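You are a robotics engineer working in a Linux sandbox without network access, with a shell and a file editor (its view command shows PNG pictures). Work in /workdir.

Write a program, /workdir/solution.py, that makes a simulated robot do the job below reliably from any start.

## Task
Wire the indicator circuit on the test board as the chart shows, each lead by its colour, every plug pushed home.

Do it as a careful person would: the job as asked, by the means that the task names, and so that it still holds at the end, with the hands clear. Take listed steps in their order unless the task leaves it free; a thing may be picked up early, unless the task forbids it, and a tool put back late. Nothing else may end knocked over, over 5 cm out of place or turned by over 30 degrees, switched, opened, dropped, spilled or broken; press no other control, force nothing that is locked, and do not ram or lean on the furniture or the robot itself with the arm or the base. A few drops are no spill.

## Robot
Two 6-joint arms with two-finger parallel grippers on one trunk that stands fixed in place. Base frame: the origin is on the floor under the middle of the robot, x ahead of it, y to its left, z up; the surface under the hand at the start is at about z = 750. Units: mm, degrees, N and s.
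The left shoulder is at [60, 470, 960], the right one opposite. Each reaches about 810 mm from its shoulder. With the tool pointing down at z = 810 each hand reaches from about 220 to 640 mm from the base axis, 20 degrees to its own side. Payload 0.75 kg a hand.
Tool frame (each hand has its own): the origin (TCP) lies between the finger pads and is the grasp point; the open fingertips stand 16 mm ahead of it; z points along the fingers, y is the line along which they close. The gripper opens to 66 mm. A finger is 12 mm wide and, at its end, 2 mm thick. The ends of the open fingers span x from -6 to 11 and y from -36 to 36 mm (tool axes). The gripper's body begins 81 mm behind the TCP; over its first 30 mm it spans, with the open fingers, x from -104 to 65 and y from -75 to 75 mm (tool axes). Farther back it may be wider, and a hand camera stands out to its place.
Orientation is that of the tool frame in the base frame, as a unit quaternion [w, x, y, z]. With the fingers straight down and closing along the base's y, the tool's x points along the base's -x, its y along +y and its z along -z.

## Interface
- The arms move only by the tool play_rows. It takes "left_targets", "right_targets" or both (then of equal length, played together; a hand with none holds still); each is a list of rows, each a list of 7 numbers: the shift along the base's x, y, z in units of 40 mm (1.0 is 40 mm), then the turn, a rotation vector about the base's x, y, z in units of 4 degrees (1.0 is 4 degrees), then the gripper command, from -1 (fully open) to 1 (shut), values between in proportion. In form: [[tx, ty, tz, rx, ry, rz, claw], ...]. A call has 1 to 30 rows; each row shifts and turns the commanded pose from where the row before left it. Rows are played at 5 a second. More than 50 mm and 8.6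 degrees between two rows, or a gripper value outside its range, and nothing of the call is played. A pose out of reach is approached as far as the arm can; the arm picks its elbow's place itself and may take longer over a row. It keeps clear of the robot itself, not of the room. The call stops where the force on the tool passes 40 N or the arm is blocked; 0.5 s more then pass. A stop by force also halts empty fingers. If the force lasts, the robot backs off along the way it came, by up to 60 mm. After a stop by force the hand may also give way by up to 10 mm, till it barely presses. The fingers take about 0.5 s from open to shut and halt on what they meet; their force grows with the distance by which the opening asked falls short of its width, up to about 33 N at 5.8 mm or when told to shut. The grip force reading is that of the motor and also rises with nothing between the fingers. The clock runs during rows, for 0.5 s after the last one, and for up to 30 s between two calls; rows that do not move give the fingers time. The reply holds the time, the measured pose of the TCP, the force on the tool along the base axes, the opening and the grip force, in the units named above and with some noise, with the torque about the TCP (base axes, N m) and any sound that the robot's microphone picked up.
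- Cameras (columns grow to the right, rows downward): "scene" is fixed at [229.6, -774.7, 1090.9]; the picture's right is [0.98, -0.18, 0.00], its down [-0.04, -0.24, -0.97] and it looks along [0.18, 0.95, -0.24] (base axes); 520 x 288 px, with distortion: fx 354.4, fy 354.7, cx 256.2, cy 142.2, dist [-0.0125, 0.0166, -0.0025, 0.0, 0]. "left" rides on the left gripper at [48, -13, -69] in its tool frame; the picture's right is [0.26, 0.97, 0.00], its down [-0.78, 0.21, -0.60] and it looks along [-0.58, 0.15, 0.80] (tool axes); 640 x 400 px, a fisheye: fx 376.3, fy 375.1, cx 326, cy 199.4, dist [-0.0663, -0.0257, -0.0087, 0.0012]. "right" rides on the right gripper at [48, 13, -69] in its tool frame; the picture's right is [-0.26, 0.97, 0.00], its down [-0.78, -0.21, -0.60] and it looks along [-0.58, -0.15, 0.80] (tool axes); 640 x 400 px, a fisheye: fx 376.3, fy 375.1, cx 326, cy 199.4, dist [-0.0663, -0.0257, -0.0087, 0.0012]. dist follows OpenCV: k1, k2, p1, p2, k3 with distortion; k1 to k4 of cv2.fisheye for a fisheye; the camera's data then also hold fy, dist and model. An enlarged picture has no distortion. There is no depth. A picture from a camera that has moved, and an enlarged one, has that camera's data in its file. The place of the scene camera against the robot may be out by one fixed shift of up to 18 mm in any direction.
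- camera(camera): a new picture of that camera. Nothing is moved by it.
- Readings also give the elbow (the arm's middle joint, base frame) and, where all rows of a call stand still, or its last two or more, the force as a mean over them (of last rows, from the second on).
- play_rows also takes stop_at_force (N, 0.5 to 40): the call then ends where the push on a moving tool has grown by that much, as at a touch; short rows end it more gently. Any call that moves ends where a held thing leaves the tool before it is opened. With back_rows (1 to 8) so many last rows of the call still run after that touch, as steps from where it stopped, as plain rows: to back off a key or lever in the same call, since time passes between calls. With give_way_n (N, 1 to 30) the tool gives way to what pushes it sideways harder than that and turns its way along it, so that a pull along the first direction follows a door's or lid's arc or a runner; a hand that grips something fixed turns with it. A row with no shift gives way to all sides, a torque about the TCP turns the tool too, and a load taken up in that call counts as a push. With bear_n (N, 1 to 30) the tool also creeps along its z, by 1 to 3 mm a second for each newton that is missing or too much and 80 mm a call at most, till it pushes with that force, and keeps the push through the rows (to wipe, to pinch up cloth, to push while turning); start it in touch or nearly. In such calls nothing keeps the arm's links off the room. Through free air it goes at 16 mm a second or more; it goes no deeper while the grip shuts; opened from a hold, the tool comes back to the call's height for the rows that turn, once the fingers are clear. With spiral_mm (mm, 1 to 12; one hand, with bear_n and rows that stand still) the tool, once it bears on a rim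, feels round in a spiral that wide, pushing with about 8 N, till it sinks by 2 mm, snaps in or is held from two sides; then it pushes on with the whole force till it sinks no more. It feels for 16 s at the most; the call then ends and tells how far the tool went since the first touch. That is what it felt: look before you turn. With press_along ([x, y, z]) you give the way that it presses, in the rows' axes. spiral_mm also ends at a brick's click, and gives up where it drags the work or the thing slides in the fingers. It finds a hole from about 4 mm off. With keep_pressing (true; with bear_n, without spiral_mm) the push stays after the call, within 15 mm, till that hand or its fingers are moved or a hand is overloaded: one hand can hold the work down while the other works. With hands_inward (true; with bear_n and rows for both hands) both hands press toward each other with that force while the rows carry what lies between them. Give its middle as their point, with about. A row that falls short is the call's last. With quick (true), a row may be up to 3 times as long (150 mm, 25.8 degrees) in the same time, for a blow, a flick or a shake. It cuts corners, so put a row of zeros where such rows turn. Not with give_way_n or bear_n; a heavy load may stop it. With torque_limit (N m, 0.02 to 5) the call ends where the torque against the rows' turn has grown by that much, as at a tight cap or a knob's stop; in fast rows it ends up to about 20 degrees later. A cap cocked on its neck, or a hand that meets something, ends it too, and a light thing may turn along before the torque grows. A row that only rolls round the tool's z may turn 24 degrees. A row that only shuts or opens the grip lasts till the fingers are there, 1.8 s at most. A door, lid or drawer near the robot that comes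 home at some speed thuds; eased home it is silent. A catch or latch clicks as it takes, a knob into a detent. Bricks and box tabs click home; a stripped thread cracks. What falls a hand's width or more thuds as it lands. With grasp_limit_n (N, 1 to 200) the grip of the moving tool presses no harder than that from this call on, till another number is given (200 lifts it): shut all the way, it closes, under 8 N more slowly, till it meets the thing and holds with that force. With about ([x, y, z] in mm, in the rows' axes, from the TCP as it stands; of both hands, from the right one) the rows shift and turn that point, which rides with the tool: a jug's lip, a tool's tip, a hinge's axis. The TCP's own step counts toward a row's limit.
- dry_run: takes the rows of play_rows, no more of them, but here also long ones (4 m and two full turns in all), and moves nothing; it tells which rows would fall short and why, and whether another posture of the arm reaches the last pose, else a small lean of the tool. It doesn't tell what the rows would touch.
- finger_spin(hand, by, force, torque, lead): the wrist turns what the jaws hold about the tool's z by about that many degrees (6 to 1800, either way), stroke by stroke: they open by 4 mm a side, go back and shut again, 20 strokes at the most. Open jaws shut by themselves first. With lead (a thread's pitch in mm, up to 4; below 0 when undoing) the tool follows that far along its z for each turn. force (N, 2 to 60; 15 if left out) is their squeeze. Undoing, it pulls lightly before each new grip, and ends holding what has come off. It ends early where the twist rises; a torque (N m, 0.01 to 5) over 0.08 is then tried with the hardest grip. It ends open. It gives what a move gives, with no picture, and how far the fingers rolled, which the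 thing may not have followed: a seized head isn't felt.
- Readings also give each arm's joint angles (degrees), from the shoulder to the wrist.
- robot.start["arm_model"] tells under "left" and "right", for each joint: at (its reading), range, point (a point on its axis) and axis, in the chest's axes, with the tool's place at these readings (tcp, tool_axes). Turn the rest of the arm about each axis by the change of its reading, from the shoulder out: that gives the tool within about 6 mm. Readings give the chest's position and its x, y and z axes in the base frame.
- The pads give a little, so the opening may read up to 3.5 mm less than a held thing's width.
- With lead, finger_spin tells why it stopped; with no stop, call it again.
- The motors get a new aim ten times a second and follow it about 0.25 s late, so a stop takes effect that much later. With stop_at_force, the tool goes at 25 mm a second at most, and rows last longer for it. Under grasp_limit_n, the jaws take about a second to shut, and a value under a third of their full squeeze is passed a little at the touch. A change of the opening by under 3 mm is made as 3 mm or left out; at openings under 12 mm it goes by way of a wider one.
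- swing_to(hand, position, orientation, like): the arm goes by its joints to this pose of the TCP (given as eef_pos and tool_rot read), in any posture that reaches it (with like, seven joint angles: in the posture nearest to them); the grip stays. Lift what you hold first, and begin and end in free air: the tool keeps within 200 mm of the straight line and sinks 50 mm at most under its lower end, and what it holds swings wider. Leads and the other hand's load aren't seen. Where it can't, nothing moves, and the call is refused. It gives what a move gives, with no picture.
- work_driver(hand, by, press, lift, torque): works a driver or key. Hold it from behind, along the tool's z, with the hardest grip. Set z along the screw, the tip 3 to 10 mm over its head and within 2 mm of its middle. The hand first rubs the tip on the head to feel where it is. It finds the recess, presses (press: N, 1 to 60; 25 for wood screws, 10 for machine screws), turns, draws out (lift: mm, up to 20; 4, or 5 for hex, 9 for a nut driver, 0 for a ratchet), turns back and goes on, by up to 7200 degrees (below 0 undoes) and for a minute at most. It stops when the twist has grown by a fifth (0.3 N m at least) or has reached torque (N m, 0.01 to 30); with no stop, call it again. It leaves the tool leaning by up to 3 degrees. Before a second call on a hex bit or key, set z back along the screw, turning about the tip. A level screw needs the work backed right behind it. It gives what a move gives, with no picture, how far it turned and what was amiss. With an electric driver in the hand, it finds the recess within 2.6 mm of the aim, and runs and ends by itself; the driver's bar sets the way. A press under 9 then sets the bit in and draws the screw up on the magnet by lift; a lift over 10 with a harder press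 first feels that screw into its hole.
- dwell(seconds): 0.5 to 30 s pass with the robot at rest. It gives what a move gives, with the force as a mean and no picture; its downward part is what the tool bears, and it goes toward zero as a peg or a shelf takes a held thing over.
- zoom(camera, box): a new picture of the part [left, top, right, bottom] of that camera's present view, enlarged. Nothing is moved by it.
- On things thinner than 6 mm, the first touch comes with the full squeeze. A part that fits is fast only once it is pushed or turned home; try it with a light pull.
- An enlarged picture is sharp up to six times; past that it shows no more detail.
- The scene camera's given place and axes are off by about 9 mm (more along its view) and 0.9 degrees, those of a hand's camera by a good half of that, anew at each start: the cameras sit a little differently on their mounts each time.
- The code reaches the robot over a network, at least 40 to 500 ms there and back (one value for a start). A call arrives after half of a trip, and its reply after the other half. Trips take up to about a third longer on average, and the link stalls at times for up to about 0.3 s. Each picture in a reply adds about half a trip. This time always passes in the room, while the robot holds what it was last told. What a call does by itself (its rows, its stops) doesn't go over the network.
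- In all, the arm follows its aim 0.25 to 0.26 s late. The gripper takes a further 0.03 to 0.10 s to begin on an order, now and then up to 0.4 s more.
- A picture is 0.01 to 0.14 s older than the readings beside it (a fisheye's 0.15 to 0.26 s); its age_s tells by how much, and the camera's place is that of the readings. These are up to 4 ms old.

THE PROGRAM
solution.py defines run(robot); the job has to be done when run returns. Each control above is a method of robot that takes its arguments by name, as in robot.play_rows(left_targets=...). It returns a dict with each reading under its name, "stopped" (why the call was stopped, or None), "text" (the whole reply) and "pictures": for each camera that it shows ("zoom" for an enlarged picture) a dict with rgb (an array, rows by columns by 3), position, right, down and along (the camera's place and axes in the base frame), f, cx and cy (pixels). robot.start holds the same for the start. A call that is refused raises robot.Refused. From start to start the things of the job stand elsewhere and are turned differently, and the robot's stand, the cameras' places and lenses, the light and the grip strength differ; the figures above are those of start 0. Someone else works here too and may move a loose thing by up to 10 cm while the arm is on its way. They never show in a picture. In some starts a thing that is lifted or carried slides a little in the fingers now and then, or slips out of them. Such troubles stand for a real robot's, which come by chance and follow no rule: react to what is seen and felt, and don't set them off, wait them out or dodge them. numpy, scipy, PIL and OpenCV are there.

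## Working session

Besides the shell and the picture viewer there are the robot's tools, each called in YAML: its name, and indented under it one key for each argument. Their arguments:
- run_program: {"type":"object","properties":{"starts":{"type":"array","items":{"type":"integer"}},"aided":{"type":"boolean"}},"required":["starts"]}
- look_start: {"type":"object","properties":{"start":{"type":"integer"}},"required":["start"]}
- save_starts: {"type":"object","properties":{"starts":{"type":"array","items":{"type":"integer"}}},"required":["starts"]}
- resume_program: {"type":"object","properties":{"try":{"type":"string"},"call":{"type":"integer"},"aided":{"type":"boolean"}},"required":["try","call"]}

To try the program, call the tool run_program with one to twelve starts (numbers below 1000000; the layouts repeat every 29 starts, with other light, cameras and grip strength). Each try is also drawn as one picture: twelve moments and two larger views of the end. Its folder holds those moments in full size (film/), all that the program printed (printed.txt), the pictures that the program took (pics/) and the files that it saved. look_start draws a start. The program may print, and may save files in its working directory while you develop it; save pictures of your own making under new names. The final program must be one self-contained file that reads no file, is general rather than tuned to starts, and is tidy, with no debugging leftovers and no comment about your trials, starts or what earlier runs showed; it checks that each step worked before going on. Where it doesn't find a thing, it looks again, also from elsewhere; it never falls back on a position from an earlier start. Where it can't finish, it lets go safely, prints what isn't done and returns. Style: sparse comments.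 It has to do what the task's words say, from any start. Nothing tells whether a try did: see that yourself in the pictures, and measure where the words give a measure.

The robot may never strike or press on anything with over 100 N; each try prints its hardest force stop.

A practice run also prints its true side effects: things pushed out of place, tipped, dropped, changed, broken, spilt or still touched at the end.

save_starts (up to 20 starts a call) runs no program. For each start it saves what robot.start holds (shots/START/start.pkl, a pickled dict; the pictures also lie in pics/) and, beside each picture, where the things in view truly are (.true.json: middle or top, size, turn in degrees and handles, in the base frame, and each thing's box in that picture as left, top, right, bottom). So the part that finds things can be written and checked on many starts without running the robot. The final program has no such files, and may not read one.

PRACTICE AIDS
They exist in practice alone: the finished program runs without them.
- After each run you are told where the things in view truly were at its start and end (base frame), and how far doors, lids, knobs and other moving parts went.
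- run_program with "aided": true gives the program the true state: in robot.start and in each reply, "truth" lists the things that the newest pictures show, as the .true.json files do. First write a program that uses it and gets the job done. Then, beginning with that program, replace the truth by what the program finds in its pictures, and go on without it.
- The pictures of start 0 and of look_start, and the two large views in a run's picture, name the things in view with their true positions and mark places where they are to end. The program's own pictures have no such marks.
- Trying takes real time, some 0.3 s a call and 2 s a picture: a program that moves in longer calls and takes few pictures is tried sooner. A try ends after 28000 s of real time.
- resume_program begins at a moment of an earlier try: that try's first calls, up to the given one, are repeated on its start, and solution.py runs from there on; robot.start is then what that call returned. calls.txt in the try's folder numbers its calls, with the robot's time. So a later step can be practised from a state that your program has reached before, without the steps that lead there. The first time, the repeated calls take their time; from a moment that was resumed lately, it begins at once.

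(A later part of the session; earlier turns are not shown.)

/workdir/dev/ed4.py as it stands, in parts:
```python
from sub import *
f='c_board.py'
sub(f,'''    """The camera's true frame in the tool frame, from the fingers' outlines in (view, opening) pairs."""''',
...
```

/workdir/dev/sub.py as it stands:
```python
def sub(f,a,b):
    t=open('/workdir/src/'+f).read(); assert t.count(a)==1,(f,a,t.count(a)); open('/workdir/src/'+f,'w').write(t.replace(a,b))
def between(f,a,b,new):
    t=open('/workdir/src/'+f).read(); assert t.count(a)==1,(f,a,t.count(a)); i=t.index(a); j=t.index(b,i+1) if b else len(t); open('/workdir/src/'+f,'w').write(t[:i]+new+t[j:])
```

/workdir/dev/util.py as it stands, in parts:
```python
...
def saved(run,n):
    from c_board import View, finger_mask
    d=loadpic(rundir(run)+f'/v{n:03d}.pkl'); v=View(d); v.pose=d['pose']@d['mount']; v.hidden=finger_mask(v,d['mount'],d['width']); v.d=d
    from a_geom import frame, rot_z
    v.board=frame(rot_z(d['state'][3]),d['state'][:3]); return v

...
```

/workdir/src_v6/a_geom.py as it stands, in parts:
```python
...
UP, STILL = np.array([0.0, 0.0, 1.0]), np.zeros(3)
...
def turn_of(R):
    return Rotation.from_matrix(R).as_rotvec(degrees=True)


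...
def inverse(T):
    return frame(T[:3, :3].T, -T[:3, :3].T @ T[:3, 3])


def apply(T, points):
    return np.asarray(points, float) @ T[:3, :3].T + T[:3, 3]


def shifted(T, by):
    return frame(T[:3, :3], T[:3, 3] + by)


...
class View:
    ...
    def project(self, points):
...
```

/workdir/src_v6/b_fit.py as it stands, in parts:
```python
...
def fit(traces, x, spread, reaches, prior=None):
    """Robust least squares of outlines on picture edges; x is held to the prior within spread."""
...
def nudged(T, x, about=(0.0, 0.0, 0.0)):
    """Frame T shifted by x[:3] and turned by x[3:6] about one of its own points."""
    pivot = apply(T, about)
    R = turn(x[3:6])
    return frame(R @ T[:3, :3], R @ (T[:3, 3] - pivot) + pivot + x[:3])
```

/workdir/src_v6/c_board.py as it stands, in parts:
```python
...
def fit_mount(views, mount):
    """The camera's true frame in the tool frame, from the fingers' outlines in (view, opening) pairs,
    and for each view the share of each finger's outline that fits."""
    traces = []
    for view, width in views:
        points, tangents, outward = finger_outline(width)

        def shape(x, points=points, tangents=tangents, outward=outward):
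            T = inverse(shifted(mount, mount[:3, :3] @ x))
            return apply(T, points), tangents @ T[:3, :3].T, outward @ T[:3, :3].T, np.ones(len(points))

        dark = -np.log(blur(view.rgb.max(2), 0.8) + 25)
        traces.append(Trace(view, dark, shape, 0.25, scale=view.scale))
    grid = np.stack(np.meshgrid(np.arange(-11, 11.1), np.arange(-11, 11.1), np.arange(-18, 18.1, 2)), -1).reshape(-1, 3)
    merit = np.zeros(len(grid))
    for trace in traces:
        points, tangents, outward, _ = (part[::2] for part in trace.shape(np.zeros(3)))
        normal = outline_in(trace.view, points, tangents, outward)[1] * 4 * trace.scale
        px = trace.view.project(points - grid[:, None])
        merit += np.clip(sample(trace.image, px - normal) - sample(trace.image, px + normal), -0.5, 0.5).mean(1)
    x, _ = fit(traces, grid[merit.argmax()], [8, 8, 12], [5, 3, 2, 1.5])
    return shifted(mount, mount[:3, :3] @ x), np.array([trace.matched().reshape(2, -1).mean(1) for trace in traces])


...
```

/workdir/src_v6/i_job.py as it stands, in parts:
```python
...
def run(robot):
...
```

View /workdir/view/a.png

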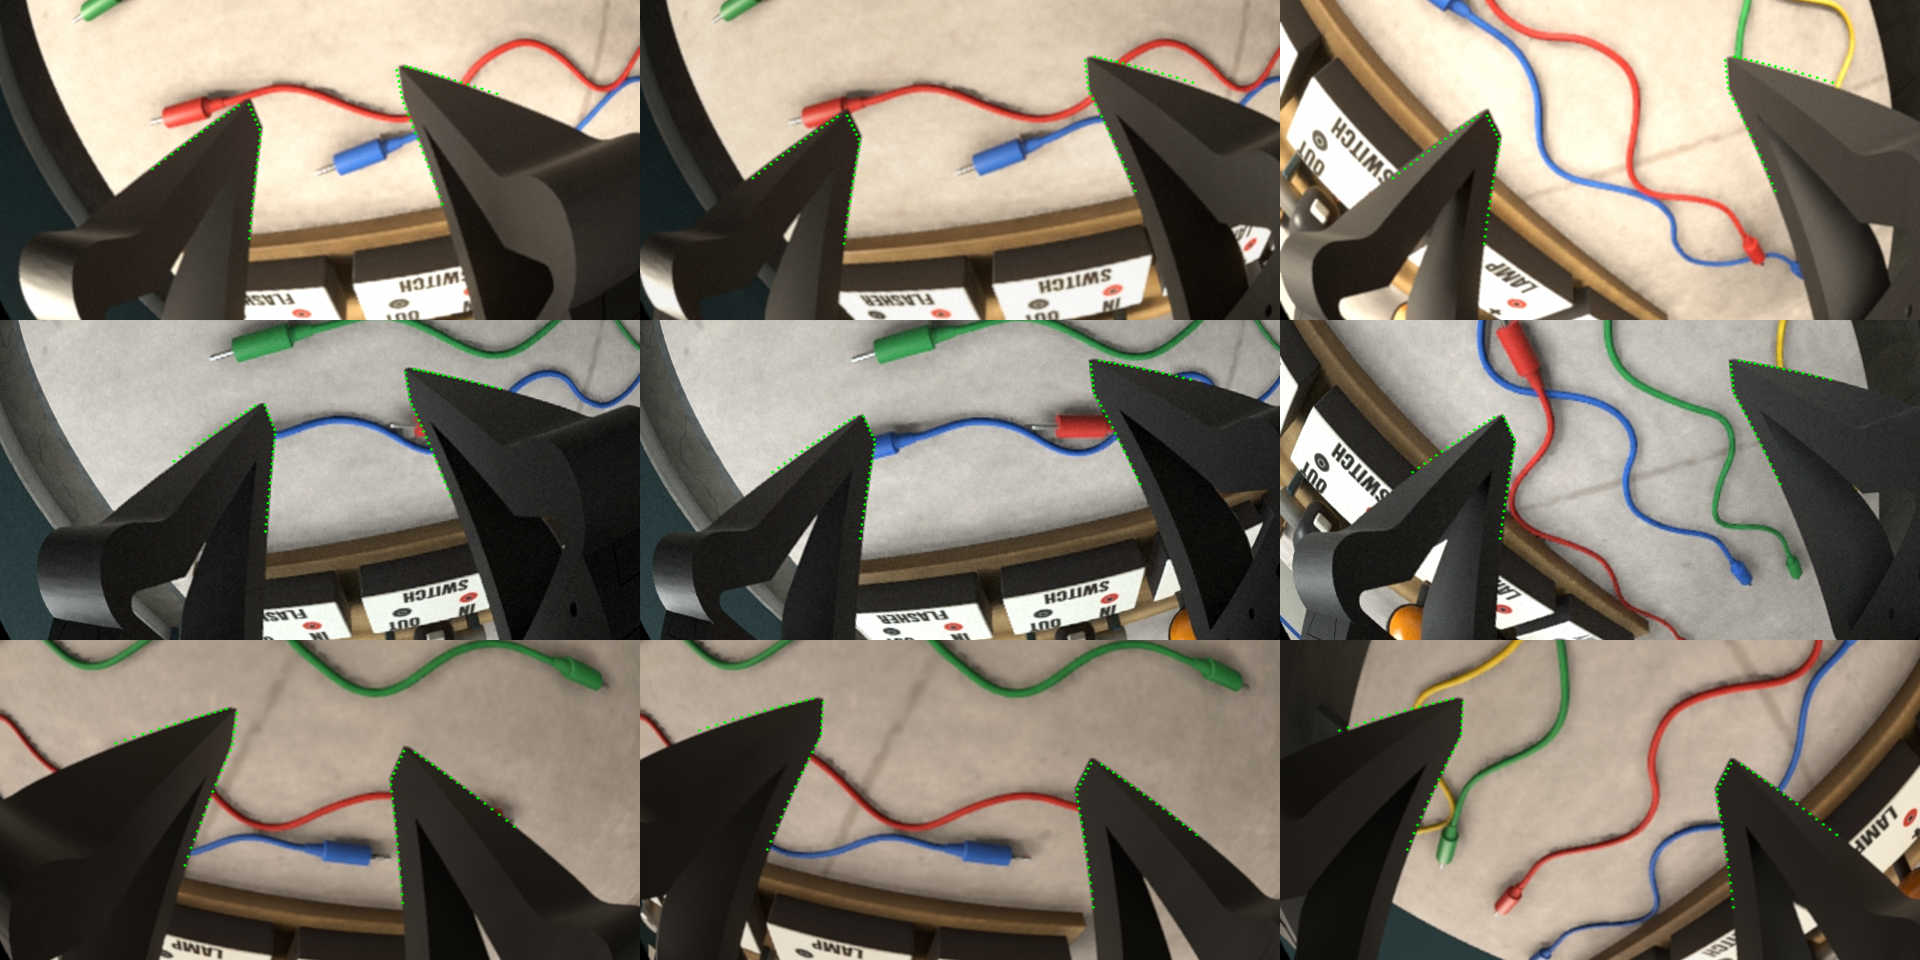

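```bash
cd /workdir/dev; cat > ed6.py <<'E'
from sub import *
f='c_board.py'
sub(f,"T = inverse(shifted(mount, mount[:3, :3] @ x))","T = nudged(inverse(mount), x)")
sub(f,"trace.shape(np.zeros(3))","trace.shape(np.zeros(6))")
sub(f,"trace.view.project(points - grid[:, None])","trace.view.project(points + grid[:, None])")
sub(f,"""    x, _ = fit(traces, grid[merit.argmax()], [8, 8, 12], [5, 3, 2, 1.5])
    return shifted(mount, mount[:3, :3] @ x),""","""    x, _ = fit(traces, np.r_[grid[merit.argmax()], STILL], [8, 8, 12, 0.5, 0.5, 0.5], [5, 4, 3, 2, 1.5])
    return inverse(nudged(inverse(mount), x)),""")
E
python3 ed6.py; cat > t_m5.py <<'E'
from util import *
from c_board import *
from multiprocessing import Pool
def job(run):
    s='43/'+run.split('start')[1]; out=[]
    V=[saved(s,n) for n in range(1,20)]
    for arm in ('right','left'):
        vs=[v for v in V if v.d['arm']==arm][:4]; old=next(saved(s,n).d['mount'] for n in range(22,120) if saved(s,n).d['arm']==arm)
        r=[]
        for sub in (vs[:2],vs[2:]):
            m,sh=fit_mount([(v,v.d['width']) for v in sub],vs[0].d['mount'])
            pad=apply(old,apply(inverse(m),[2.3,0,10.9]))-[2.3,0,10.9]
            r.append(f"rot {turn_of(old[:3,:3].T@m[:3,:3]).round(1)} pad {pad.round(1)} {sh.min():.2f} {sh.mean():.2f}")
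        out.append(f"{s} {arm[0]} "+' | '.join(r))
    return '\n'.join(out)
with Pool(2) as p:
    for o in p.imap(job,sorted(glob.glob('/workdir/runs/043_*'))): print(o)
E
python3 t_m5.py
```

```text
43/18 r rot [-0.6  0.5 -0.9] pad [-0.   0.4 -0.1] 0.84 0.94 | rot [-0.5  0.2 -1. ] pad [-0.1  0.5  0.4] 0.66 0.89
43/18 l rot [-0.1 -0.1  0.1] pad [-0.  -0.1 -0. ] 0.93 0.97 | rot [-0.  -0.1  0.1] pad [ 0.  -0.1 -0.1] 0.95 0.97
43/30 r rot [-0.3 -0.   0.4] pad [-0.  -0.1 -0.1] 0.95 0.98 | rot [-0.2 -0.   0.4] pad [-0.1 -0.1  0.1] 0.79 0.93
43/30 l rot [-0.3  0.4  0.3] pad [ 0.  -0.1  0.2] 0.96 0.99 | rot [-0.3  0.6  0.3] pad [ 0.  -0.1  0.1] 0.88 0.96
43/31 r rot [-0.3  0.1  0.6] pad [-0.3 -0.1  0.1] 0.92 0.97 | rot [-0.3  0.1  0.6] pad [-0.3 -0.1  0.3] 0.86 0.96
43/31 l rot [-0.5  0.2  0.4] pad [-0.  -0.1 -0.4] 0.94 0.96 | rot [-0.6  0.1  0.4] pad [ 0.  -0.1 -0.4] 0.68 0.87
43/33 r rot [-0.5  0.1 -0.5] pad [-0.1  0.2  0. ] 0.92 0.96 | rot [-0.5  0.2 -0.5] pad [-0.2  0.2  0.2] 0.65 0.88
43/33 l rot [-0.6  0.4  0.5] pad [-0.1 -0.2 -0.1] 0.95 0.99 | rot [-0.5  0.3  0.5] pad [-0.1 -0.2 -0.1] 0.85 0.91
43/34 r rot [-1.2  0.5 -0.4] pad [ 0.1  0.2 -0. ] 0.97 0.98 | rot [-1.   0.6 -0.4] pad [ 0.1  0.2 -0.1] 0.87 0.96
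43/34 l rot [0.2 0.3 0.4] pad [-0.1 -0.1  0.4] 0.97 0.98 | rot [0.1 0.2 0.4] pad [-0.1 -0.1  0.5] 0.87 0.96
43/36 r rot [-0.1  0.1  0.3] pad [-0.1 -0.1 -0. ] 0.86 0.92 | rot [0.1 0.1 0.2] pad [-0.1 -0.1 -0. ] 0.70 0.91
43/36 l rot [-0.3  0.1  0.4] pad [-0.1 -0.2 -0.1] 0.92 0.97 | rot [-0.3 -0.   0.4] pad [-0.1 -0.1  0. ] 0.93 0.98
43/37 r rot [-0.3 -0.   0. ] pad [ 0.1  0.  -0. ] 0.95 0.99 | rot [-0.4  0.1  0. ] pad [0.1 0.  0. ] 0.81 0.93
43/37 l rot [-0.2 -0.2 -0.1] pad [0.  0.  0.1] 0.95 0.98 | rot [-0.2 -0.4 -0.1] pad [0.  0.  0.1] 0.85 0.93
43/39 r rot [-0.2 -0.6  0.2] pad [ 0.1 -0.1 -0.2] 0.88 0.97 | rot [-0.3 -0.7  0.1] pad [ 0.1 -0.1 -0.1] 0.80 0.94
43/39 l rot [-0.  -0.   0.4] pad [-0.  -0.2  0.6] 0.94 0.98 | rot [-0.1  0.1  0.4] pad [-0.  -0.1  0.5] 0.86 0.95
43/43 r rot [-0.4  0.4  0.7] pad [-0.1 -0.1 -0.3] 0.99 1.00 | rot [-0.5  0.4  0.8] pad [-0.1 -0.2 -0.2] 0.85 0.95
43/43 l rot [-0.2  0.3 -0.1] pad [-0.   0.  -0.2] 0.97 0.99 | rot [-0.1  0.3 -0.1] pad [-0.   0.1 -0.1] 0.83 0.95
43/44 r rot [-0.2 -0.4  0. ] pad [ 0.1 -0.  -0.1] 0.97 0.99 | rot [-0.2 -0.4  0. ] pad [ 0.1 -0.1  0. ] 0.82 0.93
43/44 l rot [-0.5  0.6 -0.1] pad [0.1 0.1 0. ] 0.93 0.97 | rot [-0.6  0.6 -0.1] pad [0.2 0.1 0.1] 0.91 0.97
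43/45 r rot [0.  0.2 0.3] pad [-0.2 -0.   0.2] 0.92 0.98 | rot [0.  0.3 0.3] pad [-0.2 -0.   0.3] 0.72 0.91
43/45 l rot [-0.1 -0.2  0.5] pad [-0.2 -0.2 -0.1] 0.95 0.96 | rot [-0.2 -0.3  0.4] pad [-0.2 -0.2 -0.1] 0.84 0.95
43/51 r rot [-0.7  0.3 -0.1] pad [ 0.1  0.1 -0.2] 0.92 0.97 | rot [-0.6  0.3 -0.1] pad [ 0.2  0.1 -0.1] 0.77 0.93
43/51 l rot [-0.6  0.5  0.3] pad [ 0.1 -0.1 -0.3] 0.96 0.98 | rot [-0.6  0.5  0.3] pad [ 0.1 -0.1 -0.4] 1.00 1.00
```

```bash
cd /workdir && ls && wc -l src/*
```

```text
dev
pics
runs
shots
solution.py
src
src_v0
src_v1
src_v2
src_v3
src_v4
src_v5
src_v6
start0
view
  142 src/a_geom.py
   97 src/b_fit.py
  154 src/c_board.py
  242 src/d_plug.py
   50 src/e_kin.py
  315 src/f_rig.py
  257 src/g_sight.py
  433 src/h_hand.py
  347 src/i_job.py
 2037 total
```

```bash
cd /workdir && cat src/g_sight.py
```

```text
from f_rig import *

# ---------------------------------------------------------------- looking round

# Chart: the terminals' dots in the board's frame.
DOTS = SOCKETS * [1, 100 / 112, 1] + [182.5, 0, 156]
# A direction in the camera's frame that the fingers leave free.
CLEAR_GAZE = unit([0.0, -0.3, 1.0])
WIDE, NARROW = 66.0, 23.0
# A plug whose barrel is this near to its socket is home; short of the last tight stretch it stands 4 mm proud.
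HOME = 1.6


class Unfinished(Exception):
    """A step failed in a way that calls for another look or another way."""


def search_board(views, guess, reach, yaws, heights, taken=(), count=4):
    fits = [Sighting(views, T, [10, 3], [8, 5, 3, 2, 1.5], taken)
            for T in board_candidates(views[0], guess, reach, yaws, heights, count)]
    return max(fits, key=lambda sighting: sighting.merit, default=None)


def sight_board(arm, views, spread=(4, 1.5)):
    """Fits the board near where it is believed to be and learns from it; None if it doesn't show well."""
    rig = arm.rig
    sighting = Sighting(views, rig.board(), spread, [7, 5, 3, 2, 1.5, 1.2], list(rig.seated))
    if sighting.matched < 0.7 * sighting.expected:
        other = search_board(views, rig.board(), (22, 22), (-4, 0, 4), (-12, -6, 0, 6, 12), list(rig.seated), 2)
        if other is not None and other.merit > sighting.merit:
            sighting = other
    if not (sighting.sound and rig.learn(arm, arm.joints(), sighting)):
        return None
    for view in views:
        arm.locate(view)
    return sighting


def gazing(arm, target, distance, R, gaze=CLEAR_GAZE):
    """The tool frame of orientation R from which the camera has a target along a gaze of its own."""
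    return frame(R, target - R @ apply(arm.mount, gaze * distance))


def feasible(arm, poses, width=WIDE, margin=3.0, room=16.0):
    return min(map(arm.margin, poses)) > margin and arm.rig.clearance(poses, width).min() > room


def view_board(arm, guess, turned=0.0):
    """Takes the hand to where its camera has the row of modules in view."""
    for aside in np.arange(70, 260, 30):
        target = apply(guess, [0, -aside * arm.side, 0])
        T = gazing(arm, target, 330, attitude(heading(guess[:3, 0]) + turned * arm.side, 4))
        if arm.margin(T) > 3:
            break
    arm.travel(T)
    return arm.look()


def find_mount(arm):
    """Finds the camera's true place on the hand from the fingers, which show best against the table."""
    views = []
    for x, y, azimuth in ((-180, 80, 0), (-160, 20, 70), (-160, 140, 40), (-190, 0, 0)):
        arm.travel(frame(attitude(azimuth * arm.side, 0), arm.rig.on_table(x, -y * arm.side, 100)))
        for width in (40, WIDE):
            arm.open_to(width)
            views.append((arm.picture(), arm.width()))
        mount, shares = fit_mount(views, arm.mount)
        log('mount', arm.name, (mount[:3, 3] - arm.mount[:3, 3]).round(1), shares.round(2).tolist())  #D
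        if len(views) > 2 and shares.reshape(-1, 4).max(0).min() > 0.6:
            break
    arm.mount = mount


def find_board(rig):
    """Finds the board roughly in the first pictures, then well with each hand's camera."""
    for arm in rig.arms:
        first = arm.locate(View(rig.robot.start["pictures"][arm.name]))
        rough = search_board([first], rig.board(), (130, 190), range(-15, 16, 3), (-20, -8, 4, 16, 28))
        log('rough', arm.name, rough and (rough.sound, (first.pose @ rough.frame)[:3, 3].round()))  #D
        if rough is not None and rough.sound:
            T = first.pose @ rough.frame
            rig.state[[0, 1, 3]] = T[0, 3], T[1, 3], heading(T[:3, 0])
            break
    for arm in rig.arms:
        arm.park()
    for arm, reach in zip(rig.arms, ((90, 150), (44, 50))):
        find_mount(arm)
        for shift, turned in ((0, 0), (-40, 15), (40, -10), (0, 30)):
            view = view_board(arm, shifted(rig.board(), [shift, 0, 0]), turned)
            sighting = search_board([view], rig.board(), reach, range(-12, 13, 3), (-20, -8, 4, 16, 28), count=5)
            if sighting is not None and sighting.sound and rig.learn(arm, arm.joints(), sighting):
                break
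        else:
            raise Unfinished("the test board was not found")
        arm.park()


def read_chart(rig):
    """The pair of sockets for each colour, from the coloured dots at the chart's terminals."""
    votes = np.zeros((len(DOTS), len(COLOURS)))
    patch = np.array([[0.3 * z, y, z] for y in np.arange(-12, 12.1) for z in np.arange(-14, 12.1)])
    for turned, lean in ((8, 46), (20, 54), (0, 40)):
        for arm in rig.arms:
            for aside in np.arange(80, 260, 30):
                target = apply(rig.board(), [0, -aside * arm.side, 0])
                T = frame(attitude(turned * arm.side, lean), target + [-75, 0, 125])
                if feasible(arm, [T]):
                    break
            arm.travel(T)
            view = arm.look()
            sight_board(arm, [view])
            rgb, px = balanced(view), view.pixels(apply(rig.board(), DOTS[:, None] + patch))
            for k, colour in enumerate(COLOURS):
                votes[:, k] += np.sum(sample(colour_mask(rgb, colour), px) * view.shows(px), 1)
            arm.park()
        ranked = np.sort(votes, 1)
        pairs = {colour: np.flatnonzero(votes.argmax(1) == k).tolist() for k, colour in enumerate(COLOURS)}
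        if all(len(pair) == 2 for pair in pairs.values()) and np.all(ranked[:, -1] > 2 * ranked[:, -2] + 25):
            return pairs
    raise Unfinished("the chart could not be read")


def overlook(arm, target, azimuths, distance=290.0):
    """A reachable pose from which the camera looks straight down on a place; None if there is none."""
    for azimuth in azimuths:
        T = gazing(arm, target, distance, attitude(azimuth, 22, 180))
        if feasible(arm, [T], margin=9.0):
            return T
    return None


def use(rig, arm):
    """Clears the other arm out of this one's way."""
    for other in rig.arms:
        if other is not arm and not other.parked():
            other.park()


def loose_plugs(rig, view, colour):
    def likely(point):
        x, y, _ = rig.from_board(point)
        return point[2] < TABLE + 110 and not (x > 112 and abs(y) < 250)

    def seated(plug):
        sight = unit(plug.centre - view.pose[:3, 3])
        return any(np.linalg.norm(np.cross(rig.socket(i) + FACE * UP - plug.centre, sight)) < 15
                   for i, other in rig.seated.items() if other == colour)

    return [plug for plug in find_plugs(view, colour, likely) if TABLE - 25 < plug.centre[2] < TABLE + 110
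            and not seated(plug) and (plug.quality > 0.75 or rig.from_board(plug.centre)[0] < 35)]


def lead_masks(rig, view):
    """Where each colour shows against the table in front of the board; this also renews the map of the leads."""
    T = inverse(rig.board()) @ view.pose
    rays = view.rays(np.stack(np.meshgrid(*map(np.arange, view.size)), -1)[::4, ::4]) @ T[:3, :3].T
    x = T[0, 3] + rays[..., 0] * (TABLE - SOCKET_HEIGHT - T[2, 3]) / np.minimum(rays[..., 2], -0.05)
    table = cv2.resize(np.uint8((x > -300) & (x < -40)), view.size.tolist()) * (view.hidden < 0.5)
    rgb, px = balanced(view), view.pixels(apply(rig.board(), CELLS))
    masks = {colour: colour_mask(rgb, colour) * table for colour in COLOURS}
    for colour, mask in masks.items():
        here = sample(cv2.morphologyEx(mask, cv2.MORPH_OPEN, disc(3)), px) > 0
        rig.covered[colour] = np.where(view.shows(px, 20), here, rig.covered[colour])
    return masks


def crossings(masks):
    """Pairs (lower, upper) of leads that cross: the upper one cuts the lower one in pieces."""
    for lower, mask in masks.items():
        _, labels, stats, _ = cv2.connectedComponentsWithStats(mask)
        for upper in set(COLOURS) - {lower}:
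            near = cv2.dilate(cv2.morphologyEx(masks[upper], cv2.MORPH_OPEN, disc(3)), disc(7))
            if sum(k > 0 and stats[k, cv2.CC_STAT_AREA] > 40 for k in np.unique(labels * near)) > 1:
                yield lower, upper


def merged(plugs):
    """The surest of each cluster of finds."""
    kept = []
    for plug in sorted(plugs, key=lambda plug: -plug.quality):
        if all(np.linalg.norm((plug.centre - other.centre)[:2]) > 30 for other in kept):
            kept.append(plug)
    return kept


def survey(rig, wanted, hints=()):
    """Looks down on the hinted places, then along the table, till it has so many loose plugs of each colour."""
    def row(x, first, azimuths):
        return [(rig.on_table(x, y), azimuths) for y in np.arange(first, 401, 100)]

    found = {colour: [] for colour in wanted}
    hinted = [(np.array([min(x, rig.state[0] - 120), y, TABLE]), (90, 60, 120, 30, 0)) for x, y, _ in hints]
    for stops in (hinted + row(-150, -300, (90, 60, 120)), row(-70, -250, (60, 30, 0)), row(-230, -250, (120, 90, 150))):
        for target, azimuths in stops:
            for arm in sorted(rig.arms, key=lambda arm: (arm.parked(), arm.side * target[1])):
                T = overlook(arm, target, np.multiply(azimuths, arm.side))
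                if T is not None and arm.side * target[1] < 200:
                    break
            else:
                continue
            use(rig, arm)
            arm.open_to(WIDE)
            arm.travel(T)
            view = arm.look()
            sight_board(arm, [view])
            rig.crossings.update(crossings(lead_masks(rig, view)))
            found = {colour: merged(plugs + loose_plugs(rig, view, colour)) for colour, plugs in found.items()}
            if all(sum(plug.quality > 0.8 for plug in found[colour]) >= count for colour, count in wanted.items()):
                break
        if all(len(found[colour]) >= count for colour, count in wanted.items()):
            break
    return {colour: found[colour][:count] for colour, count in wanted.items()}


def take_bearings(arm, box):
    """Reckons the hand from a look at the board; gives an enlarged view and whether the board showed."""
    rig = arm.rig
    views = [arm.look(), arm.look(box)]
    sighting = sight_board(arm, views)
    SEEN[0] = sighting  #D
    if sighting is not None:
        arm.trim = inverse(arm.placed(arm.joints())) @ rig.board() @ inverse(arm.mount @ sighting.frame)
    return arm.locate(views[1]), sighting is not None


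def box_round(arm, point, size):
    """The part of the hand camera's view that is so many mm wide round a place."""
    x = apply(inverse(arm.pose() @ arm.mount), point)
    half = float(np.clip(0.5 * size * arm.lens.focal[0] / np.linalg.norm(x), 60, 150))
    middle = np.clip(arm.lens.project(x), half, arm.lens.size - half)
    return [*(middle - half), *(middle + half)]


def standing_gap(view, colour, socket):
    """How far the plug in a socket is from home; None if no plug of that colour shows there."""
    plug = fit_standing(view, colour, socket)
    log('stands', DBG['n'], colour, (plug.at(FACE) - socket).round(1), round(plug.quality, 2), tp(colour, socket))  #D
    return plug.at(FACE)[2] - socket[2] if plug.quality > 0.5 else None


def inspect_socket(rig, index, colour):
    """The gap of the plug in a socket, from as many sides as it takes to see it home; None if it is empty."""
    target, gaps = rig.socket(index) + 12 * UP, []
    for turned, lean in ((10, 40), (-15, 46), (35, 34)):
        for arm in sorted(rig.arms, key=lambda arm: arm.side * target[1]):
            T = gazing(arm, target, 190, attitude(rig.state[3] + turned * arm.side, lean))
            if feasible(arm, [T]):
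                use(rig, arm)
                arm.open_to(WIDE)
                arm.travel(T)
                view, sighted = take_bearings(arm, box_round(arm, target, 110))
                gap = standing_gap(view, colour, rig.socket(index))
                if gap is not None and sighted and gap < HOME:
                    return gap
                gaps += [] if gap is None else [gap]
                break
    return float(np.median(gaps)) if gaps else None
```

```bash
cd /workdir && cat src/f_rig.py src/e_kin.py
```

```text
from e_kin import *

# ---------------------------------------------------------------- room for the hand

# Boxes in the board's frame: base plate, modules, the parts behind them, chart, and the bike in three steps.
FIXTURES = np.array([[[-42, -227, -45], [110, 227, -28]], [[-29, -216, -45], [29, 216, 0]],
                     [[40, -227, -45], [112, 227, 60]], [[115, -245, -45], [330, 245, 330]],
                     [[-20, 295, 190], [330, 1200, 700]], [[0, 335, 60], [330, 1200, 190]],
                     [[5, 400, -45], [330, 1200, 60]]], float)
# The robot's own stand, in the base frame.
STAND = np.array([[[-400, -800, 0], [184, 800, 842]]], float)
STANDING_PLUG = np.array([[-7, -7, 0], [7, 7, 48]], float)
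# Where the plugged leads arch over the sockets.
ARCHES = np.array([[-30, -210, 0], [40, 210, 110]], float)
# A grid on the table in front of the board, for a map of the leads.
CELLS = np.array([[[x, y, TABLE + 2 - SOCKET_HEIGHT] for y in range(-290, 400, 4)] for x in range(-270, -50, 4)])


def spaced(a, b, count):
    return np.linspace(np.array(a, float), np.array(b, float), count)


def hand_points(width):
    """Points on the hand in the tool frame, and how many of the first ones belong to the fingers."""
    y = width / 2
    fingers = [spaced([x0, y + y0, 16], [x1, y + y1, -14], 6)
               for x0, x1 in ((-1.4, -12.1), (8.6, 14.4)) for y0, y1 in ((0, 0), (2, 16))]
    fingers += [spaced([x0, y + y0, -14], [x1, y + y1, -52], 5)
                for x0, x1 in ((-12.1, -24), (14.4, 26)) for y0, y1 in ((0, 0), (16, 27))]
    body = [spaced([x, 0, -81], [x, 75, -81], 6) for x in (-32, 32)]
    body += [spaced([x, 0, z], [x, 24, z], 3) for x, z in ((66, -72), (66, -88), (66, -105), (-64, -110), (-82, -103),
                                                           (-101, -95), (-105, -104), (-109, -113), (-113, -122), (-98, -138))]
    body += [spaced([x, side, -120], [x, side, -230], 3) for x, side in ((-48, 20), (48, 20), (0, 52))]
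    fingers, body = (np.concatenate(part + [p * [1, -1, 1] for p in part]) for part in (fingers, body))
    return np.concatenate([fingers, body]), len(fingers)


def box_distance(points, boxes):
    gaps = np.maximum(boxes[:, 0] - points[:, None], points[:, None] - boxes[:, 1])
    return (np.linalg.norm(np.maximum(gaps, 0), axis=2) + np.minimum(gaps.max(2), 0)).min(1)


# ---------------------------------------------------------------- the robot

# Per arm the readings are off by six joint offsets and a small shift and turn of the hand.
READING_DOUBT = [2, 2, 2, 3.5, 2.5, 3.5, 1.5, 1.5, 1.5, 0.7, 0.7, 0.7]
# Half the band within which friction holds each joint while its command moves.
SLACK = np.array([0.1, 0.55, 0.42, 0.1, 0.05, 0.15])
# N m for each degree by which a joint trails its command.
STIFFNESS = np.array([1.2, 3.6, 3.9, 0.5, 1.2, 0.4])
# Detours to try, up and toward the robot.
BULGES = sorted((np.array([-back, 0.0, rise]) for rise in (0, 20, 45, 80, 130) for back in (0, 35, 70)), key=np.linalg.norm)


class Stopped(Exception):
    """A move ended early: the hand met something or lost its load."""


class Rig:
    """The robot, with a running estimate of the board's place and of both arms' reading errors."""

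    def __init__(self, robot):
        self.robot, self.reply = robot, robot.start
        self.state = np.r_[480.0, 0.0, SOCKET_HEIGHT, np.zeros(25)]
        self.doubt = np.diag(np.square([200, 200, 0.5, 20] + 2 * READING_DOUBT))
        self.seated, self.crossings = {}, set()
        self.covered = dict.fromkeys(COLOURS, np.zeros(CELLS.shape[:2], bool))
        self.arms = [Arm(self, "right", slice(4, 16)), Arm(self, "left", slice(16, 28))]

    def board(self, state=None):
        state = self.state if state is None else state
        return frame(rot_z(state[3]), state[:3])

    def socket(self, index):
        return apply(self.board(), SOCKETS[index])

    def on_table(self, x, y, height=0.0):
        """The place over the table at x and y of the board's frame."""
        return apply(self.board(), [x, y, TABLE + height - SOCKET_HEIGHT])

    def from_board(self, points):
        return apply(inverse(self.board()), points)

    def learn(self, arm, q, sighting, gate=40.0):
        """Kalman step on a sighting of the board at joint readings q; False if it is too far from belief."""
        def misfit(state):
            T = inverse(arm.placed(q, state) @ arm.mount) @ self.board(state)
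            return np.r_[apply(sighting.frame, sighting.pivot) - apply(T, sighting.pivot),
                         turn_of(sighting.frame[:3, :3] @ T[:3, :3].T)]

        noise = 4 * np.linalg.inv(sighting.information) + np.diag(np.repeat([0.7, 0.6], 3) ** 2)
        state = self.state
        for _ in range(3):
            miss = misfit(state)
            H = np.zeros((6, len(state)))
            for i in np.r_[0:4, arm.errors]:
                H[:, i] = (miss - misfit(state + 0.01 * np.eye(len(state))[i])) / 0.01
            surprise = miss + H @ (state - self.state)
            weight = np.linalg.inv(H @ self.doubt @ H.T + noise)
            gain = self.doubt @ H.T @ weight
            state = self.state + gain @ surprise
        if surprise @ weight @ surprise > gate:
            return False
        self.state, self.doubt = state, self.doubt - gain @ H @ self.doubt
        self.doubt[arm.errors, arm.errors] += np.diag(np.square(READING_DOUBT)) * 2e-4
        arm.trim = np.eye(4)
        return True

    def clearance(self, poses, width, load=None, boxes=()):
        """For each pose, how far the hand and its load are from the fixtures, and all but the fingers from the table."""
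        points, fingers = hand_points(width)
        if load is not None:
            points = np.concatenate([load.at(np.linspace(TAIL, TIP, 6)), points])
            fingers += 6
        placed = np.concatenate([apply(T, points) for T in poses])
        boxes = np.array([*FIXTURES, *boxes, *(SOCKETS[i] + STANDING_PLUG for i in self.seated)])
        room = np.minimum(box_distance(self.from_board(placed), boxes), box_distance(placed, STAND)).reshape(len(poses), -1)
        body = np.minimum(room, placed[:, 2].reshape(room.shape) - TABLE)[:, fingers:]
        return np.minimum(room.min(1), body.min(1) - 5)


class Arm:
    def __init__(self, rig, name, errors):
        self.rig, self.name, self.errors = rig, name, errors
        self.side = 1 if name == "right" else -1
        self.command = self.read()
        self.lens = View(rig.reply["pictures"][name])
        self.mount = inverse(self.read()) @ self.lens.pose
        self.grip = -1.0
        self.drift, self.push = np.zeros(6), STILL
        self.trim = np.eye(4)
        self.load = None
        self.resting_sag, self.jolted = np.zeros(6), False

    def reading(self, name):
        return self.rig.reply[f"{self.name}_{name}"]

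    def read(self):
        w, *xyz = self.reading("tool_rot")
        return frame(Rotation.from_quat([*xyz, w]).as_matrix(), self.reading("eef_pos"))

    def joints(self):
        return joints_for(self.side, self.read())

    def width(self):
        return max(float(self.reading("gripper_width")), 0.0)

    def hand_error(self, state):
        e = state[self.errors]
        return frame(turn(e[9:]), e[6:9])

    def placed(self, q, state=None):
        """Where the tool truly is when the joints read q."""
        state = self.rig.state if state is None else state
        return chain(self.side, q + state[self.errors][:6])[2] @ self.hand_error(state)

    def pose(self):
        return self.placed(self.joints()) @ self.trim

    def aim(self, T):
        """The joint readings at which the tool truly is at T."""
        state = self.rig.state
        return joints_for(self.side, T @ inverse(self.hand_error(state) @ self.trim)) - state[self.errors][:6]

    def margin(self, T):
        return leeway(self.aim(T))

    # ---- pictures

    def picture(self, box=None):
        robot = self.rig.robot
        if box is None:
            return View(robot.camera(camera=self.name)["pictures"][self.name])
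        return View(robot.zoom(camera=self.name, box=[int(v) for v in box])["pictures"]["zoom"])

    def locate(self, view):
        view.pose = self.pose() @ self.mount
        view.hidden = finger_mask(view, self.mount, self.width())
        return view

    def look(self, box=None):
        return self.locate(self.picture(box))

    # ---- moves

    def play(self, commands, still=1, **options):
        rows = []
        for T in commands:
            shift, spin = T[:3, 3] - self.command[:3, 3], turn_of(T[:3, :3] @ self.command[:3, :3].T)
            count = int(max(np.linalg.norm(shift) / 40, np.linalg.norm(spin) / 8)) + 1
            rows += [np.r_[shift / 40 / count, spin / 4 / count, self.grip].tolist()] * count
            self.command = T
        rows += [[0.0] * 6 + [self.grip]] * still
        for first in range(0, len(rows), 30):
            self.rig.reply = self.rig.robot.play_rows(**{self.name + "_targets": rows[first:first + 30]}, **options)
            if self.rig.reply["stopped"]:
                self.command, self.drift, self.push, self.jolted = self.read(), np.zeros(6), STILL, True
                raise Stopped(self.rig.reply["stopped"])

    def sag(self):
        """How far the joints trail their commands, apart from friction; none if the command is out of reach."""
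        off = inverse(self.read()) @ self.command
        if np.linalg.norm(off[:3, 3]) > 30 or np.linalg.norm(turn_of(off[:3, :3])) > 9:
            log('!! lost command', wrap(joints_for(self.side, self.command) - self.joints()).round(1), self.joints().round(), self.rig.robot.n)  #D
            return np.zeros(6)
        return wrap(joints_for(self.side, self.command) - self.joints()) - SLACK * self.drift

    def leading(self, q, trend):
        """The command for joint angles q that leads each joint through its friction the way it is going."""
        self.drift = np.clip(self.drift + trend, -1, 1)
        return chain(self.side, q + SLACK * self.drift)[2]

    def follow(self, path, sags):
        """Plays a path of joint readings."""
        self.push = STILL
        steps = np.diff(np.vstack([self.joints(), path]), axis=0)
        self.play([self.leading(q, step / 0.15) for q, step in zip(np.add(path, sags), steps)])

    def slide(self, goal, sag=None):
        """Straight to a pose."""
        start = self.pose()
        shift, spin = goal[:3, 3] - start[:3, 3], turn_of(goal[:3, :3] @ start[:3, :3].T)
        count = int(max(np.linalg.norm(shift) / 10, np.linalg.norm(spin) / 4)) + 1
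        self.follow([self.aim(frame(turn(spin * t) @ start[:3, :3], start[:3, 3] + shift * t))
                     for t in np.linspace(0, 1, count + 1)[1:]], self.sag() if sag is None else sag)

    def bear(self, point, sag, shift=STILL, force=STILL, spin=STILL):
        """Shifts a point of the hand a little, sparing the sticky waist and elbow; then turns and pushes there."""
        error = self.rig.state[self.errors][:6]
        last = self.joints() + error
        J = jacobian(self.side, last, apply(chain(self.side, last)[2], point))
        nimble = np.linalg.pinv(np.vstack([J[:3], 0.3 * J[3:]]) * [0, 1, 0, 1, 1, 1])[:, :3]
        T = chain(self.side, last + nimble @ shift)[2]
        count = int(max(np.linalg.norm(force - self.push) / 4, np.linalg.norm(spin))) + 1
        self.drift[[0, 2]] = 0.0
        sag = sag * [0, 1, 1, 1, 1, 1]
        commands = []
        for t in np.linspace(0, 1, count + 1):
            q, push = joints_for(self.side, nudged(T, np.r_[STILL, t * spin], point)), (1 - t) * self.push + t * force
            strain = np.degrees(0.001) * (push @ J[:3]) / STIFFNESS
            commands.append(self.leading(q - error + sag + strain, (q - last + nimble @ unit(push)) / 0.06))
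            last = q
        self.push = force
        self.play(commands)

    def at(self, point):
        return apply(self.pose(), point)

    def settle(self, point, target):
        """Brings a point of the hand to a place in the air a few mm away."""
        for _ in range(5):
            miss = target - self.at(point)
            if np.linalg.norm(miss[:2]) < 1.0 and abs(miss[2]) < 1.5:
                break
            self.bear(point, self.sag(), miss)

    def route(self, goal):
        """Joint readings along the shortest way to a pose that keeps clear of the fixtures and the table."""
        start = self.pose()
        a, b = self.aim(start), self.aim(goal)
        count = int(max(np.abs(a - b).max() / 3.5, np.linalg.norm(goal[:3, 3] - start[:3, 3]) / 15)) + 4
        t = np.linspace(0, 1, count + 1)[1:]
        t = 0.5 * t + 0.25 * (1 - np.cos(np.pi * t))
        swept = [self.placed(a + s * (b - a)) @ self.trim for s in t]
        line = start[:3, 3] + np.outer(t, goal[:3, 3] - start[:3, 3])
        bump = np.clip(np.minimum(t, 1 - t) / 0.3, 0, 1)
        first, last = self.room([start, goal]) - 2
        wanted = np.minimum(np.minimum(first + 2 * count * t, last + 2 * count * (1 - t)), 22)
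        lowest = min(start[2, 3], goal[2, 3]) - 3
        best = None
        for bulge in BULGES:
            for straight in (1.0, 0.5, 0.0):
                poses = [shifted(T, straight * (p - T[:3, 3]) + k * bulge) for T, p, k in zip(swept, line, bump)]
                path = np.array([self.aim(T) for T in poses])
                smooth = np.abs(np.diff(np.vstack([a, path]), axis=0)).max() < 14
                fault = (max(np.max(wanted - self.room(poses)), 0) + max(lowest - min(T[2, 3] for T in poses), 0)
                         + 5 * max(min(leeway(a), 0) - 3 - min(map(leeway, path)), 0) + 100 * (not smooth))
                if fault == 0:
                    return path
                if best is None or fault < best[0]:
                    best = fault, path
        if best[0] > 5: log('!! route', self.name, round(best[0]), start[:3, 3].round(), goal[:3, 3].round(), self.rig.robot.n)  #D
        return best[1]

    def room(self, poses):
        return self.rig.clearance(poses, self.width(), self.load, [ARCHES] if self.rig.seated else [])

    def travel(self, goal):
        self.trim = np.eye(4)
        path, sag = self.route(goal), self.sag()
        self.follow(path, np.linspace(sag, np.clip(sag, -2.5, 2.5), len(path)))

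    def open_to(self, width):
        grip = float(np.clip(1 - width / 33.0, -1, 1))
        if grip != self.grip:
            self.grip, self.load = grip, None
            self.play([], 3)

    def shut(self, force=200):
        self.grip = 1.0
        self.play([], 4, grasp_limit_n=force)

    def rest(self):
        return frame(attitude(0, 0), [260, -330 * self.side, 1050])

    def park(self):
        """Goes to the resting place. A stop blurs the commanded pose; here it is known again from the usual sag."""
        self.travel(self.rest())
        log('   parked', self.name, self.jolted, self.sag().round(1))  #D
        if self.jolted:
            self.command, self.jolted = self.leading(self.joints() + self.resting_sag, 0), False
        self.resting_sag = self.sag()

    def parked(self):
        return np.linalg.norm(self.pose()[:3, 3] - self.rest()[:3, 3]) < 50
from d_plug import *

# ---------------------------------------------------------------- arm kinematics

UPPER_ARM, FOREARM, HAND, BEND = 305.85, 300.0, 199.7, 11.23
LOWEST = np.array([-175.0, -104.0, 2.0, -175.0, -105.0, -175.0])
HIGHEST = np.array([175.0, 70.0, 178.0, 175.0, 126.0, 175.0])


def shoulder_of(side):
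    return np.array([60.0, -470.0 * side, 960.0])


def chain(side, q):
    """Elbow, wrist and tool frame at joint angles q; side is 1 for the right arm, -1 for the left."""
    base = rot_z(side * q[0])
    forearm = base @ rot_y(q[1] + q[2])
    R = forearm @ rot_z(side * q[3]) @ rot_y(q[4]) @ rot_z(side * q[5])
    elbow = shoulder_of(side) + UPPER_ARM * (base @ rot_y(q[1] + BEND))[:, 2]
    wrist = elbow + FOREARM * forearm[:, 2]
    return elbow, wrist, frame(R, wrist + HAND * R[:, 2])


def joints_for(side, T):
    """Joint angles that give tool frame T, elbow up and wrist bent forward; the arm is stretched if T is too far."""
    w = T[:3, 3] - HAND * T[:3, 2] - shoulder_of(side)
    span = np.clip(np.linalg.norm(w), 60.0, UPPER_ARM + FOREARM - 0.01)
    pitch = angle_between(UP, w)
    upper = np.degrees(np.arccos((UPPER_ARM ** 2 + span ** 2 - FOREARM ** 2) / (2 * UPPER_ARM * span)))
    lower = np.degrees(np.arccos((FOREARM ** 2 + span ** 2 - UPPER_ARM ** 2) / (2 * FOREARM * span)))
    M = (rot_z(heading(w)) @ rot_y(pitch + lower)).T @ T[:3, :3]
    return np.array([side * heading(w), pitch - upper - BEND, upper + lower + BEND, side * heading(M[:, 2]),
                     angle_between(UP, M[:, 2]), side * heading([-M[2, 0], M[2, 1]])])


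def leeway(q):
    """Degrees left before a joint limit, a stretched elbow or a straight wrist."""
    return min(np.min(q - LOWEST), np.min(HIGHEST - q), q[2] - 24, q[4] - 8)


def jacobian(side, q, point=None):
    """Rows: shift of a point of the hand (the TCP if none is given) and turn, per degree of each joint."""
    elbow, wrist, T = chain(side, q)
    base = rot_z(side * q[0])
    forearm = base @ rot_y(q[1] + q[2])
    axes = np.array([side * UP, base[:, 1], base[:, 1], side * forearm[:, 2],
                     (forearm @ rot_z(side * q[3]))[:, 1], side * T[:3, 2]])
    origins = np.array([shoulder_of(side), shoulder_of(side), elbow, wrist, wrist, wrist])
    point = T[:3, 3] if point is None else point
    return np.hstack([np.radians(np.cross(axes, point - origins)), axes]).T
```

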